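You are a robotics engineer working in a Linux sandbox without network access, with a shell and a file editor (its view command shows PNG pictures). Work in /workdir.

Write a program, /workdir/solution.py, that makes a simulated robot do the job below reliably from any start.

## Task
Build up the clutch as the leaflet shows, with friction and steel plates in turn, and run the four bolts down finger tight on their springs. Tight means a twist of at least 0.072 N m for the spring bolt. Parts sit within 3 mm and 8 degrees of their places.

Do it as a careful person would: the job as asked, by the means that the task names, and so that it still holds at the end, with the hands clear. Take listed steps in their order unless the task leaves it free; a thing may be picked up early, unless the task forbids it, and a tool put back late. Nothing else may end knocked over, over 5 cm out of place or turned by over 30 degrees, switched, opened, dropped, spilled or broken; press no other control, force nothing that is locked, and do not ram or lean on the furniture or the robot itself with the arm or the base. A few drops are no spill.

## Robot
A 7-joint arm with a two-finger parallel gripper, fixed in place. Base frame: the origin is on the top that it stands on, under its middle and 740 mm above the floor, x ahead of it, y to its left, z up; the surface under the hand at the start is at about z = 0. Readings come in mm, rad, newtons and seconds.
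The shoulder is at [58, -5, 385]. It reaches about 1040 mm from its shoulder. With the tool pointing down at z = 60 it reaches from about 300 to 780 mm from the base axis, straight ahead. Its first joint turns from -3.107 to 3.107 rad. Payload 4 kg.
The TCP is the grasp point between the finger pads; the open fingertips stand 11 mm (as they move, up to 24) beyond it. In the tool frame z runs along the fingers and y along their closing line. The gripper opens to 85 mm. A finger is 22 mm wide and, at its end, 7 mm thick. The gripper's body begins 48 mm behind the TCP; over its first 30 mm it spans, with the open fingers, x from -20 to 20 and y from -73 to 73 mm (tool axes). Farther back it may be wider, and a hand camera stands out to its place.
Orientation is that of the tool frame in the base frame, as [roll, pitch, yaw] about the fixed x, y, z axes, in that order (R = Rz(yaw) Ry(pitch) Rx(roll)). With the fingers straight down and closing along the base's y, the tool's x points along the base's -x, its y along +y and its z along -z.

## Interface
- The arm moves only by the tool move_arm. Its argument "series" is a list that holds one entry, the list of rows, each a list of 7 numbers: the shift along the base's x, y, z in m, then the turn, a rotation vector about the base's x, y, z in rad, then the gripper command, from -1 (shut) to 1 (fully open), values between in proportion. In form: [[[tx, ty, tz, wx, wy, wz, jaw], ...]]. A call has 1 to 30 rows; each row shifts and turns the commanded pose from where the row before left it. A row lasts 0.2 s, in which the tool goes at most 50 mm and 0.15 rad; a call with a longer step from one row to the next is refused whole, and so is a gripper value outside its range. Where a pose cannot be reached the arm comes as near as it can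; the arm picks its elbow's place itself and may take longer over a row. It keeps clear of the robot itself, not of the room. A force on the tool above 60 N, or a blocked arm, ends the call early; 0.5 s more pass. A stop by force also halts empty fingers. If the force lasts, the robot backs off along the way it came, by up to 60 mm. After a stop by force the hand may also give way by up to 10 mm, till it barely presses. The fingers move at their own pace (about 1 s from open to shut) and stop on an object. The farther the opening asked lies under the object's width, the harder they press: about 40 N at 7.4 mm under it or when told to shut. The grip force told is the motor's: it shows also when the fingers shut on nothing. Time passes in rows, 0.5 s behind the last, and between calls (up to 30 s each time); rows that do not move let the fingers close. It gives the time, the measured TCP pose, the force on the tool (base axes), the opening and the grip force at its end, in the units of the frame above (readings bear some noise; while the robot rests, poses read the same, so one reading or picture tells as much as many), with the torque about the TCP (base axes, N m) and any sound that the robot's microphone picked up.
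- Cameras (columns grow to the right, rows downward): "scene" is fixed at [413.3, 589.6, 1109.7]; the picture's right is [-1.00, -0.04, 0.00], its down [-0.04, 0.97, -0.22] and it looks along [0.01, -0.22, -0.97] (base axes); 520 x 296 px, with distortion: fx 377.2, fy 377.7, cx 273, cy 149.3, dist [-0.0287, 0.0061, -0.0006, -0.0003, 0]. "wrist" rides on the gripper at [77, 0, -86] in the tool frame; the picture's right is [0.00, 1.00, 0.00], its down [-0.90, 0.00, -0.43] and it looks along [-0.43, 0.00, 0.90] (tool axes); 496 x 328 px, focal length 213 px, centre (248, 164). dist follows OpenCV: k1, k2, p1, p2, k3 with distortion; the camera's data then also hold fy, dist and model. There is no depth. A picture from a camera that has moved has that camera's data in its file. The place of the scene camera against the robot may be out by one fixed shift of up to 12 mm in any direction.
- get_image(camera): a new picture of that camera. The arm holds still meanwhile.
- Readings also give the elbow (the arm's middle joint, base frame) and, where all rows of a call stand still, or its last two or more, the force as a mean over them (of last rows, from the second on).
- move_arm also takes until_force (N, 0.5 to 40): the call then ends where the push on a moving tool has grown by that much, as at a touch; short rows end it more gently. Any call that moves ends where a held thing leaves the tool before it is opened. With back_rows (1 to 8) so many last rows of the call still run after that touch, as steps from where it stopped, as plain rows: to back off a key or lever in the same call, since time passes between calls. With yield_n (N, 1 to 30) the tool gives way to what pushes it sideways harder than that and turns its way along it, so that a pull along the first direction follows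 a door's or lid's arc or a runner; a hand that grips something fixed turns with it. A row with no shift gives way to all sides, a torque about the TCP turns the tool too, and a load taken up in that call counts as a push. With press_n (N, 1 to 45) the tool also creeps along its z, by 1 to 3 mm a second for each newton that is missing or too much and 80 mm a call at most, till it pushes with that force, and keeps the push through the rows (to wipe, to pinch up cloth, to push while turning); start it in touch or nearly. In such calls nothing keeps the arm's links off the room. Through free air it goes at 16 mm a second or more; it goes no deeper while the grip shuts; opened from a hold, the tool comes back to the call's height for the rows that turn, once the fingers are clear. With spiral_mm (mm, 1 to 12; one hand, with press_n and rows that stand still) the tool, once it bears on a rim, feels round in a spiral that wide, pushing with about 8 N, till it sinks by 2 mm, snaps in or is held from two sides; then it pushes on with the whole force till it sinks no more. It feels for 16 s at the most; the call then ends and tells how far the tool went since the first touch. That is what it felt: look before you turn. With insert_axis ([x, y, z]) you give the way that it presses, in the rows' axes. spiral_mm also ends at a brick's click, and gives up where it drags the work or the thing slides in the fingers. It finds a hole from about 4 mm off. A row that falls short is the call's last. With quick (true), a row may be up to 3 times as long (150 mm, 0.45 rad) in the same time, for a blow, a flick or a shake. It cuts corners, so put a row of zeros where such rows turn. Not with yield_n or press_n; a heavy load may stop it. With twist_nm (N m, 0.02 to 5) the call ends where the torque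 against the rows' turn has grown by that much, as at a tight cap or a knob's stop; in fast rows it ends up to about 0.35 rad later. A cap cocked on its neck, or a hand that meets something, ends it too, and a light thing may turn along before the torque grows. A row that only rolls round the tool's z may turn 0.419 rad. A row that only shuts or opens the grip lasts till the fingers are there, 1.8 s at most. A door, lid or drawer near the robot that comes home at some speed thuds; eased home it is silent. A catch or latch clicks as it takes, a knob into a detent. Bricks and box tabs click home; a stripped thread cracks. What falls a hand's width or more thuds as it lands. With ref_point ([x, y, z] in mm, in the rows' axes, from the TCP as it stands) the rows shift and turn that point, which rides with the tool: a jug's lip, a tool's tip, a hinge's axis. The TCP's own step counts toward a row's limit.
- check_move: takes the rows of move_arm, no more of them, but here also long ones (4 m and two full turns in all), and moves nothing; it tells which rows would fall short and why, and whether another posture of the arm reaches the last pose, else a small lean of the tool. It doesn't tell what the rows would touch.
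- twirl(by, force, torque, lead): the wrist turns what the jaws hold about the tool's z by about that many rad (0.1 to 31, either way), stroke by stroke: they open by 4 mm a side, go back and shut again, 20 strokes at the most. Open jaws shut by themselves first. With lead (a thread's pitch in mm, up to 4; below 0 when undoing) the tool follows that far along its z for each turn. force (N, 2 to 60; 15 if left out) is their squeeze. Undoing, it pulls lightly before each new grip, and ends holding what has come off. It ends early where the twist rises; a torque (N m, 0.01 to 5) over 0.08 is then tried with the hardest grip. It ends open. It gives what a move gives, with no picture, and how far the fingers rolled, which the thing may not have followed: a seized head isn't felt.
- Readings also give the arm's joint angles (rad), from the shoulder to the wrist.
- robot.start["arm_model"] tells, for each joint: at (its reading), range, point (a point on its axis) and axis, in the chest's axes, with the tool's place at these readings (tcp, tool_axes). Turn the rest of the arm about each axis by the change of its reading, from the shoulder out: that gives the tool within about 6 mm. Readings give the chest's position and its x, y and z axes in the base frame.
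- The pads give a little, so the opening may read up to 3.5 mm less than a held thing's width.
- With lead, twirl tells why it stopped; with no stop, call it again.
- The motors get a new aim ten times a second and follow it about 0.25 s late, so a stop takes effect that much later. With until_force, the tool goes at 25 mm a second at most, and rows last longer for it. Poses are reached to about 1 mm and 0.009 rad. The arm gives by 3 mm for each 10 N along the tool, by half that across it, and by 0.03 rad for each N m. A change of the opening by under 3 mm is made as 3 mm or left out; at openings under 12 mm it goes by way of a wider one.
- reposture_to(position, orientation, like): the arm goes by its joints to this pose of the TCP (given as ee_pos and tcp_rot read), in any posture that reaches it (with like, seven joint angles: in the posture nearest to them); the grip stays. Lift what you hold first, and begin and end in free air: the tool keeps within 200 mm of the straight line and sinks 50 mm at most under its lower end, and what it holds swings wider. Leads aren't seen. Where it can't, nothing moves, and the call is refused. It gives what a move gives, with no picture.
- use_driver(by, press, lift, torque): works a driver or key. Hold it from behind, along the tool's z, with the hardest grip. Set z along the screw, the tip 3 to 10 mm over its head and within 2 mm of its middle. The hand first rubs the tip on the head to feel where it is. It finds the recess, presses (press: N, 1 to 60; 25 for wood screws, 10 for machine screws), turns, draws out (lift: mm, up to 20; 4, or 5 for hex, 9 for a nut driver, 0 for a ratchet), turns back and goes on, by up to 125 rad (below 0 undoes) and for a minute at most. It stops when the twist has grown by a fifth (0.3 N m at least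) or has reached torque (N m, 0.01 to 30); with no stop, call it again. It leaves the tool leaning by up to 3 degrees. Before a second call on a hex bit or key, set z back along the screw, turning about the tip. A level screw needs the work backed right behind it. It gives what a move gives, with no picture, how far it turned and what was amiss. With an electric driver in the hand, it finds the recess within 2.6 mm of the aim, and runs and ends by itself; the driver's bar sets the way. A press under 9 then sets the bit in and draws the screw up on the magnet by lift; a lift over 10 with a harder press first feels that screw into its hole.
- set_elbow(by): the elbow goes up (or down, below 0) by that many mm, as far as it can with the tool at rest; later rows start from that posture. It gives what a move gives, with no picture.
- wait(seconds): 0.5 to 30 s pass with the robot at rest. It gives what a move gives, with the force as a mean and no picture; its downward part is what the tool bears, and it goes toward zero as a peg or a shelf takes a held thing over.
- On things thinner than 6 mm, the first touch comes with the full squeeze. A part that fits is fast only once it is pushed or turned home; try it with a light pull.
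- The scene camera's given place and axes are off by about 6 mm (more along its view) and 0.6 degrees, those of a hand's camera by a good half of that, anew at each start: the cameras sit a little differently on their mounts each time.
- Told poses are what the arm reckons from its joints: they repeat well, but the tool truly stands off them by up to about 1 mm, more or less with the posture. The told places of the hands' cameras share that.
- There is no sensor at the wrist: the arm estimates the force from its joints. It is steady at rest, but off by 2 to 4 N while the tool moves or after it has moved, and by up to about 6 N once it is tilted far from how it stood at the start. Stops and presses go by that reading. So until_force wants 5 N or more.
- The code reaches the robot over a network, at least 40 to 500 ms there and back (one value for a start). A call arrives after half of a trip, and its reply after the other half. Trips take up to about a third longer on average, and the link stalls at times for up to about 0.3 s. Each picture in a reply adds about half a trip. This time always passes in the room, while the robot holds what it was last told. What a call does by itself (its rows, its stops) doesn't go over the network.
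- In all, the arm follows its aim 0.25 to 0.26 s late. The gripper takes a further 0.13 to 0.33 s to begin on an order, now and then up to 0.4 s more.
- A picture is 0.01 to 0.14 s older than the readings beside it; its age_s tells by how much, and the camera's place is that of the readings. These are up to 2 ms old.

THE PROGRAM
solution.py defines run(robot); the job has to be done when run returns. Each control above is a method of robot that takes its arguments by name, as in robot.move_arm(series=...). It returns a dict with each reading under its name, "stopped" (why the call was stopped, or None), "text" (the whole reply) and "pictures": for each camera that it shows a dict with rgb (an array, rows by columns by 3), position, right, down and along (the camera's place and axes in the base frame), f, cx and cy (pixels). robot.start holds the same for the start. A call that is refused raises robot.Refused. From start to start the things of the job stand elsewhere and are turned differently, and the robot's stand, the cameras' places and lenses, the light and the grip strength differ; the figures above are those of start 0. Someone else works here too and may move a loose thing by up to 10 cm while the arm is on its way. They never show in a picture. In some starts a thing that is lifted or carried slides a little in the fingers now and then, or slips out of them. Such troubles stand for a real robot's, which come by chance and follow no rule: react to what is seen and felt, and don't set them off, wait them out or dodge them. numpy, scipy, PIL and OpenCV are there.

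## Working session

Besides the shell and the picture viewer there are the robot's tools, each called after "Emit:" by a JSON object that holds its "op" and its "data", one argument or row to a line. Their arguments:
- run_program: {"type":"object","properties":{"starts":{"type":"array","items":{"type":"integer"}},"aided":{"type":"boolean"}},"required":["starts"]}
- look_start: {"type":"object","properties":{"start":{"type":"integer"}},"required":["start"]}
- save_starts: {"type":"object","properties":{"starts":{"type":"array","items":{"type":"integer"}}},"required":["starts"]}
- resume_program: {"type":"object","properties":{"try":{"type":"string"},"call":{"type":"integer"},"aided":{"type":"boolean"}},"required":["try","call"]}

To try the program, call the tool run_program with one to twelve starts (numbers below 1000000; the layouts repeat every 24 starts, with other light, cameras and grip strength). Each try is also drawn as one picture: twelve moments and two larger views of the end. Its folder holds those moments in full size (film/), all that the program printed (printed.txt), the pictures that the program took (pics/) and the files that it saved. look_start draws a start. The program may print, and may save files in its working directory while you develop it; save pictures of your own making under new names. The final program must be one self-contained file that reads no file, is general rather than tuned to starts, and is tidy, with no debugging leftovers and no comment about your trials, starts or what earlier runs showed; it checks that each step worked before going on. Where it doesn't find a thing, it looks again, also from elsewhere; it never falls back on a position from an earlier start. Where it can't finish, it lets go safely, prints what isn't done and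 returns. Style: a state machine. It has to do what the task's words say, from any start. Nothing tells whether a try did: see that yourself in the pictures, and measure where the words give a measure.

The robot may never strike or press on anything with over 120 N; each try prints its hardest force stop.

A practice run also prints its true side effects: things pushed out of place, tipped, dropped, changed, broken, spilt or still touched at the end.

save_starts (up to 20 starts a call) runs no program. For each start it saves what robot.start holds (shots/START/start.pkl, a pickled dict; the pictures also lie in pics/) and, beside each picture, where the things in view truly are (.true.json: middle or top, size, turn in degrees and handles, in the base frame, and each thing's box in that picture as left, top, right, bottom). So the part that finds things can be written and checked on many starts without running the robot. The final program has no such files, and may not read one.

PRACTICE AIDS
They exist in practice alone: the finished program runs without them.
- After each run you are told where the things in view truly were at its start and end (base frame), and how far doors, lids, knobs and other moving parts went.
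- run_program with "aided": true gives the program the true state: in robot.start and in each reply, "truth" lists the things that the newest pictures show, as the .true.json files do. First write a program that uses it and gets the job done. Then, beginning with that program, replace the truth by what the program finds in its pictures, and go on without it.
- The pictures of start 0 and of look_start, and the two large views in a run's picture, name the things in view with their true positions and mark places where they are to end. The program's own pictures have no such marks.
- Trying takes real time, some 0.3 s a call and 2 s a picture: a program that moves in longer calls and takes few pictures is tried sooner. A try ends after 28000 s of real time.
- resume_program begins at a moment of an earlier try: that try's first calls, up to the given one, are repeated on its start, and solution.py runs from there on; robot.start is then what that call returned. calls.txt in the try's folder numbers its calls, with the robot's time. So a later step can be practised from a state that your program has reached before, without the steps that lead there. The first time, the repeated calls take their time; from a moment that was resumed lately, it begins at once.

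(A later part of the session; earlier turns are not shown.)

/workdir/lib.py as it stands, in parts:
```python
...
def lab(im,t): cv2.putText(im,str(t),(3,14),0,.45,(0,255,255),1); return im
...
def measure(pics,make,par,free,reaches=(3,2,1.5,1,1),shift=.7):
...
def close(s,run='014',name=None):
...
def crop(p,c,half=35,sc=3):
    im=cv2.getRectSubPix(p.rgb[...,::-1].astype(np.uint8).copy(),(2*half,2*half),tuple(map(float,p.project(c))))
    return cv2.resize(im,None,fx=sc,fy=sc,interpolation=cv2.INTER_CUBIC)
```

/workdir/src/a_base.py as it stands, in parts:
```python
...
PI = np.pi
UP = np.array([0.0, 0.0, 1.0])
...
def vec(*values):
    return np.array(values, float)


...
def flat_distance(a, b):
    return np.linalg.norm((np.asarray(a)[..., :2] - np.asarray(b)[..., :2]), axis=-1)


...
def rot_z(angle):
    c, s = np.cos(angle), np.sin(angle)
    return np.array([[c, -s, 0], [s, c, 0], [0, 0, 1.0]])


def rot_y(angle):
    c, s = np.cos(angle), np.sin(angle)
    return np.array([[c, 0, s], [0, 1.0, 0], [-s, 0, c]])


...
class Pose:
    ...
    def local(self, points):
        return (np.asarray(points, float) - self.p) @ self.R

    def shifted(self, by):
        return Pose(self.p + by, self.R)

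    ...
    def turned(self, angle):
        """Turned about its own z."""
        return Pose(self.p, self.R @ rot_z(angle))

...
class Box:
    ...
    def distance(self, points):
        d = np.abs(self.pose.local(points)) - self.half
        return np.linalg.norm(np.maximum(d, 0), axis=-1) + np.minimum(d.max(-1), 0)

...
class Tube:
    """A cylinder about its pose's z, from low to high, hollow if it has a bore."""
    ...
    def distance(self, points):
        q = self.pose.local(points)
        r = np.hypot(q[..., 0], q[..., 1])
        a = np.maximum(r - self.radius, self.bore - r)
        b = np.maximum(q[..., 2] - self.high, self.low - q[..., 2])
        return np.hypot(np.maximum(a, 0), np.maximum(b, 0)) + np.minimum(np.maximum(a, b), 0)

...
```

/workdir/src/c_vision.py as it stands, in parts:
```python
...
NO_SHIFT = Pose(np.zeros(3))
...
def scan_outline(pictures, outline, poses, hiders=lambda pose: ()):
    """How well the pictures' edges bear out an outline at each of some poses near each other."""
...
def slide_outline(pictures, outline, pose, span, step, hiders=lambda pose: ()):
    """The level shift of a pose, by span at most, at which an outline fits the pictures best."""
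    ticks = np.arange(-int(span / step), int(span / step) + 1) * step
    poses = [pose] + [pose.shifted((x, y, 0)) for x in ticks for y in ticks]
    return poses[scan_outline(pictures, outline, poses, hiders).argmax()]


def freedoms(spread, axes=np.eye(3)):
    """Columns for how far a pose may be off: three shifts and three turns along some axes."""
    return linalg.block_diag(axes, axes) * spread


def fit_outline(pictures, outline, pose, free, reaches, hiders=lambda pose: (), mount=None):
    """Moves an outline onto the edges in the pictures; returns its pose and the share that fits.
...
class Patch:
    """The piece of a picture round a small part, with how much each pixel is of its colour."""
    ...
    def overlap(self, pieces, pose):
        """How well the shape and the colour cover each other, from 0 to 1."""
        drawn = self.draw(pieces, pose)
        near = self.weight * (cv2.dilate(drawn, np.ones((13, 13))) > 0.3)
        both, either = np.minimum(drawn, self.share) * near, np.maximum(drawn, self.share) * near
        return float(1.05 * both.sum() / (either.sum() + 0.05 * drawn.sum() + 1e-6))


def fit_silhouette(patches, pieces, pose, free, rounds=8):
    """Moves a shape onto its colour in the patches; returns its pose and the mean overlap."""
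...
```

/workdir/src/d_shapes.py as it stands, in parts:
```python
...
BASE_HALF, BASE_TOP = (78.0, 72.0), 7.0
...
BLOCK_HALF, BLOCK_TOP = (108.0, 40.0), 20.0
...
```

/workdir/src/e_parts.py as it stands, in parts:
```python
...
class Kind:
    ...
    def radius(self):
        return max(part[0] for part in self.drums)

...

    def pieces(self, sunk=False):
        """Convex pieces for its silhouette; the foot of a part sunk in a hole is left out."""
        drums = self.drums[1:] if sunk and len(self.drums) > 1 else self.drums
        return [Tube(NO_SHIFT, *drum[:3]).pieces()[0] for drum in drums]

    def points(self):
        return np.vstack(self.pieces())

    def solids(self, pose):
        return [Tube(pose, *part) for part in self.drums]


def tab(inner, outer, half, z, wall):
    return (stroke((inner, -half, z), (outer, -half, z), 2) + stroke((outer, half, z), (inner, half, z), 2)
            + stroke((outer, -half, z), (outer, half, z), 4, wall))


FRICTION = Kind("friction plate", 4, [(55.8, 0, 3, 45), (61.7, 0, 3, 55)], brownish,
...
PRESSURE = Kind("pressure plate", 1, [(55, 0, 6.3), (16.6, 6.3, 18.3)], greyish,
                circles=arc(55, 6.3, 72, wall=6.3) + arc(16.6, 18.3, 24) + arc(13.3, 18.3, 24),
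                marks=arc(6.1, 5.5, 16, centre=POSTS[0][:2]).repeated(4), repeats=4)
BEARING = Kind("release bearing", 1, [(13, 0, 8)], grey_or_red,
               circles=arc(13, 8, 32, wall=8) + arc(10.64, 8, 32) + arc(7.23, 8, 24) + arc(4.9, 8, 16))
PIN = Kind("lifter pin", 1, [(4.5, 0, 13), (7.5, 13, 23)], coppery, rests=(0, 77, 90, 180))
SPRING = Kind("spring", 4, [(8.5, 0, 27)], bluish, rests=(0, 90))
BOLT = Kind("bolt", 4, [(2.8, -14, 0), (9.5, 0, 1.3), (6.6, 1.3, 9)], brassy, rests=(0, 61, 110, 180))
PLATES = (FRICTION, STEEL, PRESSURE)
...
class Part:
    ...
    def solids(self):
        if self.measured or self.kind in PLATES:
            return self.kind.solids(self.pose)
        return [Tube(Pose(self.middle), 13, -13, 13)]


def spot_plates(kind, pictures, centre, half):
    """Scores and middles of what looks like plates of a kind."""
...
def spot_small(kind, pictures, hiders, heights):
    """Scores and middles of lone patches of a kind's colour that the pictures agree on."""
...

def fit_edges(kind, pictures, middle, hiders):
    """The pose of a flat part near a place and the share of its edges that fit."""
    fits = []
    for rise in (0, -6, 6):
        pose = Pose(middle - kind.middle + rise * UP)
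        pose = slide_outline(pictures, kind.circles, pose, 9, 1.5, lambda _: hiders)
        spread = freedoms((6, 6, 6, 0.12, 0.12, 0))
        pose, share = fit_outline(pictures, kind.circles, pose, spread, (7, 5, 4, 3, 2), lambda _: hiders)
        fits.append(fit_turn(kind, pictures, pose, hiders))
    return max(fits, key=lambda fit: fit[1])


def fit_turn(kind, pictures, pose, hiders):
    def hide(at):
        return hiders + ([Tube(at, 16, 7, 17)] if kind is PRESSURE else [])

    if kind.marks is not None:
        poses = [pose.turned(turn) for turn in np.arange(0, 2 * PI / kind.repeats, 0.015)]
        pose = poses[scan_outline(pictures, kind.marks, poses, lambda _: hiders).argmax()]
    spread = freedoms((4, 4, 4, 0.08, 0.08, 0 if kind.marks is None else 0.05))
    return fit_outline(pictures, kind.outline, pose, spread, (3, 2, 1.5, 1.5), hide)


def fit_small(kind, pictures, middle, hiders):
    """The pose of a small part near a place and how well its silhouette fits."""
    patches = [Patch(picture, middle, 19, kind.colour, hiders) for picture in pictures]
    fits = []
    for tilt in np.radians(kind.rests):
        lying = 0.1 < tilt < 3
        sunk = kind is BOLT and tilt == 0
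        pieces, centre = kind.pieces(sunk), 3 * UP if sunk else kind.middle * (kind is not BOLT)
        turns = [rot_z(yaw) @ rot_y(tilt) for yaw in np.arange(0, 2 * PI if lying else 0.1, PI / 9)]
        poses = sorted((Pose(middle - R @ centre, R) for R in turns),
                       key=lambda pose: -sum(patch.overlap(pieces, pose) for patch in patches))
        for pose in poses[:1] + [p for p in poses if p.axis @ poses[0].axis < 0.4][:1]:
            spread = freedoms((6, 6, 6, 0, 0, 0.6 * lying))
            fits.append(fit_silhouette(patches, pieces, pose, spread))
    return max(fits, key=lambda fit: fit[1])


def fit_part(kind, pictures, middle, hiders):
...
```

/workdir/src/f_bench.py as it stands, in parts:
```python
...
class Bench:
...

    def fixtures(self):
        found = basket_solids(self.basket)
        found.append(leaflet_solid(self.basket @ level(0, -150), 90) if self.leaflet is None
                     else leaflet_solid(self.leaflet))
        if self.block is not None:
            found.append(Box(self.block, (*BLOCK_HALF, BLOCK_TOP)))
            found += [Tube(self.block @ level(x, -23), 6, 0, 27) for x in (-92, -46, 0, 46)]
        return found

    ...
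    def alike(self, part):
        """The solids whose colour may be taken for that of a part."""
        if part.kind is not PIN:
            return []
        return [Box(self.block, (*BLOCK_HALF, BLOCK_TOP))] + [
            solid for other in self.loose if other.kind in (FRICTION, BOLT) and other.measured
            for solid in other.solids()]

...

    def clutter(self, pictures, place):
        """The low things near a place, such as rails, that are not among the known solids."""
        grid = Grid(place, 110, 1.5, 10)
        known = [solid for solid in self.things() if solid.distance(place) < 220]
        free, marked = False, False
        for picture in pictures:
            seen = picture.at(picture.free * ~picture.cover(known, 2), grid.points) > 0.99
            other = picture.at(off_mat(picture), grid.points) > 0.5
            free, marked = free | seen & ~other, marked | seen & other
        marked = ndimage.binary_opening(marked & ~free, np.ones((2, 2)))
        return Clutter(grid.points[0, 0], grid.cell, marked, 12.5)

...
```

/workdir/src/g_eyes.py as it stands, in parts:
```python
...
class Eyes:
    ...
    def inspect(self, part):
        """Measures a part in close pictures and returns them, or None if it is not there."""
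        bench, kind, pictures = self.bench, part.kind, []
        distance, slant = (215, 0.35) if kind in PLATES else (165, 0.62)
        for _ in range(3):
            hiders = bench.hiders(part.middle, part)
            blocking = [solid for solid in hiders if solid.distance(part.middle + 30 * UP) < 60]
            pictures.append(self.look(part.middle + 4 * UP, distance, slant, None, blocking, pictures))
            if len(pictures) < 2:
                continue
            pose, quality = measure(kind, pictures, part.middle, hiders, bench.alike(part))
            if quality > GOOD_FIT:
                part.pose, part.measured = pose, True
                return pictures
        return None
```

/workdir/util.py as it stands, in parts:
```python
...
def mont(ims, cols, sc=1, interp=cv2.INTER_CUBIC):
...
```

```bash
cd /workdir && python - <<'E'
def sub(f,a,b,n=1):
    s=open(f).read(); assert s.count(a)>=1,(f,a); open(f,'w').write(s.replace(a,b) if n==0 else s.replace(a,b,n))
F='src/e_parts.py'
s=open(F).read(); i=s.index('    def pieces(self, sunk'); j=s.index('    def solids(self, pose)')
s=s[:i]+'''    def pieces(self, sunk=False):
        """Convex pieces for its patch of colour, which is a little smaller than the part.

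        The foot of a part that is sunk in a hole is left out.
        """
        ends = self.drums[0][1] + 1.0, self.drums[-1][2] - 0.5
        return [Tube(NO_SHIFT, radius - 0.6, *np.clip((low, high), *ends)).pieces()[0]
                for radius, low, high in (self.drums[1:] if sunk else self.drums)]

    def points(self):
        return np.vstack([piece for solid in self.solids(NO_SHIFT) for piece in solid.pieces()])

    def resting(self, place, R, floor):
        """Its pose with its origin over a place when it rests on a level floor."""
        return Pose(vec(*place[:2], floor - (self.points() @ R[2]).min()), R)

'''+s[j:]
s=s.replace('[(4.5, 0, 13), (7.5, 13, 23)]','[(4.2, 0, 14.5), (7.5, 14.5, 23)]').replace('[(2.8, -14, 0), (9.5, 0, 1.3), (6.6, 1.3, 9)]','[(2.7, -13.5, 0), (9.5, 0, 1.2), (6.5, 1.2, 9)]')
i=s.index('def fit_edges')
s=s[:i]+'''def fit_edges(kind, pictures, middle, hiders):
    """The pose of a flat part near a place and the share of its edges that fit."""
    lean, fits = 0.12 * (kind is not BEARING), []
    for rise in (0, -5, 5):
        pose = Pose(middle - kind.middle + rise * UP)
        pose = slide_outline(pictures, kind.circles, pose, 9, 1.5, lambda _: hiders)
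        pose, _ = fit_outline(pictures, kind.circles, pose, freedoms((6, 6, 6, lean, lean, 0)),
                              (7, 5, 4, 3, 2) if lean else (2,), lambda _: hiders)
        if kind.marks is not None:
            poses = [pose.turned(turn) for turn in np.arange(0, 2 * PI / kind.repeats, 0.015)]
            pose = poses[scan_outline(pictures, kind.marks, poses, lambda _: hiders).argmax()]
        fits.append(fit_outline(pictures, kind.outline, pose, freedoms((4, 4, 4, lean, lean, lean / 2)),
                                (2.5, 2, 1.5, 1.5), lambda at: hiders + kind.own_hiders(at)))
    return max(fits, key=lambda fit: fit[1])


def fit_small(kind, pictures, middle, hiders, alike, floors):
    """The pose of a small part near a place and how well its silhouette fits.

    It is set down on one of the floors, given by their heights, if it is near enough to one.
    """
    patches = [Patch(picture, middle, 19, kind.colour, hiders, alike) for picture in pictures]
    fits = []
    for tilt in np.radians(kind.rests):
        lying, sunk = 0.1 < tilt < 3, kind is BOLT and tilt == 0
        pieces = kind.pieces(sunk)
        centre = UP * (3 if sunk else 1) if kind is BOLT else kind.middle
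        turns = [rot_z(yaw) @ rot_y(tilt) for yaw in np.arange(0, 2 * PI if lying else 0.1, PI / 9)]
        poses = sorted((Pose(middle - R @ centre, R) for R in turns),
                       key=lambda pose: -sum(patch.overlap(pieces, pose) for patch in patches))
        for pose in poses[:1] + [other for other in poses if other.axis @ poses[0].axis < 0.4][:1]:
            pose, quality = fit_silhouette(patches, pieces, pose, freedoms((6, 6, 6, 0, 0, 0.6 * lying)))
            lowest = pose.p[2] if sunk else pose(kind.points())[:, 2].min()
            gap = min((floor - lowest for floor in floors if floor > 15 or not sunk), key=abs)
            if abs(gap) < 3:
                pose, quality = fit_silhouette(patches, pieces, pose.shifted(gap * UP),
                                               freedoms((4, 4, 0, 0, 0, 0.3 * lying)))
            fits.append((pose, quality - 0.08 * (abs(gap) >= 3)))
    return max(fits, key=lambda fit: fit[1])


'''
s=s.replace('''    def solids(self, pose):
        return [Tube(pose, *part) for part in self.drums]
''','''    def solids(self, pose):
        return [Tube(pose, *drum) for drum in self.drums]

    def own_hiders(self, pose):
        return [Tube(pose, 16, 7, 17)] if self is PRESSURE else []
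''').replace('max(part[0] for part in self.drums)','max(drum[0] for drum in self.drums)')
open(F,'w').write(s)
sub('src/f_bench.py','''    def clutter(self''','''    def measure(self, part, pictures):
        """Fits a part to close pictures of its place; tells whether it is there."""
        kind, place = part.kind, part.middle
        hiders = self.hiders(place, part)
        if kind in PLATES:
            found = [(score, at) for score, at in spot_plates(kind, pictures, place, 120) if score > 0.2]
        else:
            found = spot_small(kind, pictures, hiders, np.arange(2, max(45, place[2] + 25), 3))
        found = [(score - flat_distance(at, place) / 150, at) for score, at in found
                 if flat_distance(at, place) < 25]
        if found:
            place = max(found, key=lambda item: item[0])[1]
        if kind.circles is None:
            floors = [0] + [top for solid, top in ((self.fixtures()[0], BASE_TOP + 1),
                                                   (self.block_solid(), BLOCK_TOP))
                            if solid.distance(place * [1, 1, 0]) < 8]
            pose, quality = fit_small(kind, pictures, place, hiders, self.alike(part), floors + [99])
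        else:
            pose, quality = fit_edges(kind, pictures, place, hiders)
        if quality > 0.55:
            part.pose, part.measured = pose, True
        return quality > 0.55

    def clutter(self''')
sub('src/f_bench.py','''    def fixtures(self):''','''    def block_solid(self):
        return Box(self.block, (*BLOCK_HALF, BLOCK_TOP))

    def fixtures(self):''')
sub('src/f_bench.py','found.append(Box(self.block, (*BLOCK_HALF, BLOCK_TOP)))','found.append(self.block_solid())')
sub('src/f_bench.py','return [Box(self.block, (*BLOCK_HALF, BLOCK_TOP))] + [','return [self.block_solid()] + [')
sub('src/g_eyes.py','''            if len(pictures) < 2:
                continue
            pose, quality = measure(kind, pictures, part.middle, hiders, bench.alike(part))
            if quality > GOOD_FIT:
                part.pose, part.measured = pose, True
                return pictures
''','''            if len(pictures) > 1 and bench.measure(part, pictures):
                return pictures
''')
E
cat > t11.py <<'E'
from lib import *
import sys
_f=fit_small; _e=fit_edges; QQ=[0]
def fit_small_(*a): r=_f(*a); QQ[0]=r; return r
def fit_edges_(*a): r=_e(*a); QQ[0]=r; return r
import lib; lib.fit_small=fit_small_; lib.fit_edges=fit_edges_
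for s in map(int,sys.argv[1:]):
    B,G=close(s); out=f'{s}'
    for kind,c,Q,t in G:
        out+=' | '+kind.name[:2]+(str(t['tilt']) if t else '?')
        for sel in ((0,1),(1,2)):
            part=Part(kind,Pose(c-kind.middle)); B.measure(part,[Q[i] for i in sel]); pose,q=QQ[0]
            e=pose(kind.middle)-(t['centre'] if t else c)
            bad=t and (np.hypot(*e[:2])>1.6 or abs(e[2])>1.5 or abs(np.degrees(pose.tilt)-t['tilt'])>6)
            out+=' %.2f'%q+('(e%.1f,%.1f %d)'%(np.hypot(*e[:2]),e[2],np.degrees(pose.tilt)+.5) if bad else '' if t else '(%d)'%(np.degrees(pose.tilt)+.5))
    print(out)
E
(python t11.py 0 1 4 8 10 11 > /tmp/a.txt 2>&1 & python t11.py 12 16 19 20 22 23 > /tmp/b.txt 2>&1; wait; cat /tmp/a.txt /tmp/b.txt | cut -c1-330 | tail -30)
```

```text
0 | bo? 0.89(110) 0.89(110) | bo112 0.91 0.88 | bo? 0.89(110) 0.84(110) | bo112 0.88 0.90 | li0 0.88 0.86 | sp0 0.90 0.90 | re0 0.76 0.76
1 | bo180 0.88 0.85(e3.6,-4.2 61) | bo107 0.82 0.84 | bo112 0.86 0.90 | bo113 0.84 0.89 | li0 0.85 0.82 | sp0 0.83 0.85 | re0 0.80 0.87
4 | bo112 0.89 0.85 | bo? 0.83(110) 0.81(110) | bo107 0.86 0.86 | bo? 0.86(110) 0.86(110) | li1 0.77 0.74 | sp0 0.79(e1.6,-0.5 0) 0.85 | re0 0.86 0.70(e2.0,-2.4 0)
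8 | bo107 0.83(e2.2,0.1 110) 0.76 | bo107 0.87 0.83(e1.6,0.1 110) | bo112 0.87 0.84 | bo112 0.81 0.86 | li0 0.79(e1.7,-0.5 0) 0.82 | sp0 0.80 0.80 | re0 0.77(e2.7,-2.4 0) 0.87
10 | bo? 0.79(110) 0.80(110) | bo? 0.79(110) 0.84(110) | bo107 0.77 0.67 | bo112 0.90 0.88 | li180 0.39(e5.5,-5.3 77) -0.08(e1.6,-11.7 0) | sp0 0.87 0.86 | re0 0.81 0.84
11 | bo112 0.89 0.84 | bo112 0.89 0.84 | bo? 0.17(110) 0.17(61) | bo? 0.84(110) 0.88(110) | li0 0.83 0.80 | sp0 0.86 0.86 | re0 0.83 0.87
12 | bo180 0.89 0.87(e3.2,-4.2 61) | bo112 0.87 0.87 | bo113 0.89 0.88 | bo107 0.87 0.91 | li0 0.87 0.86 | sp0 0.87 0.83 | re0 0.73(e2.0,-2.3 0) 0.67(e1.9,1.8 0)
16 | bo107 0.88 0.85 | bo61 0.74 0.80 | bo180 0.88 0.87 | bo112 0.85 0.91 | li0 0.88 0.84 | sp0 0.84 0.86 | re0 0.77 0.87
19 | bo112 0.89 0.86 | bo60 0.79 0.85 | bo107 0.86 0.82 | bo107 0.86 0.90 | li0 0.88 0.88 | sp0 0.84 0.85 | re0 0.81 0.88
20 | bo112 0.83 0.82 | bo? 0.85(110) 0.71(110) | bo? 0.86(110) 0.86(110) | bo112 0.87 0.83 | li0 0.90 0.89 | sp0 0.91 0.92 | re? 0.09(0) 0.08(0)
22 | bo61 0.69(e1.1,3.1 110) 0.78 | bo61 0.84 0.81 | bo112 0.88 0.84 | bo112 0.86 0.83 | li0 0.90 0.91 | sp0 0.84 0.84 | re0 0.97 0.66(e1.5,1.7 0)
23 | bo112 0.84 0.80 | bo? 0.87(110) 0.86(110) | bo112 0.90 0.86 | bo107 0.83 0.88 | li0 0.88 0.89 | sp0 0.82 0.84 | re0 0.86 0.88
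```

```bash
cd /workdir && python - <<'E'
from lib import *
ims=[]
for s,name,sel in ((10,'lifter pin',None),(11,'bolt',2),(20,'release bearing',None),(22,'bolt',0)):
    B,G=close(s,name=name)
    kind,c,Q,t=G[sel or 0]; print(s,B.basket.local(c).round(),t)
    for p in Q: ims.append(lab(crop(p,c),f"{s} {t and t['tilt']}"))
    for p in Q: p.rgb=np.dstack([kind.colour(p)*255]*2+[255*(1-p.free)]); ims.append(crop(p,c))
cv2.imwrite('v/a.png',mont(ims,6))
E
```

```text
10 [  25. -111.    4.] {'name': 'lifter pin', 'centre': [479.0, 314.0, 12.0], 'size': [15.0, 15.0, 23.0], 'yaw': 166.0, 'tilt': 180, 'foot_top_z': [0.0, 23.0]}
11 [-46. 313.  10.] None
20 [ 372. -309.   70.] None
22 [-85. 100.  10.] {'name': 'spring bolt', 'centre': [474.0, -88.0, 7.0], 'size': [19.0, 19.0, 23.0], 'yaw': -117.0, 'tilt': 61, 'foot_top_z': [-10.0, 24.0]}
```

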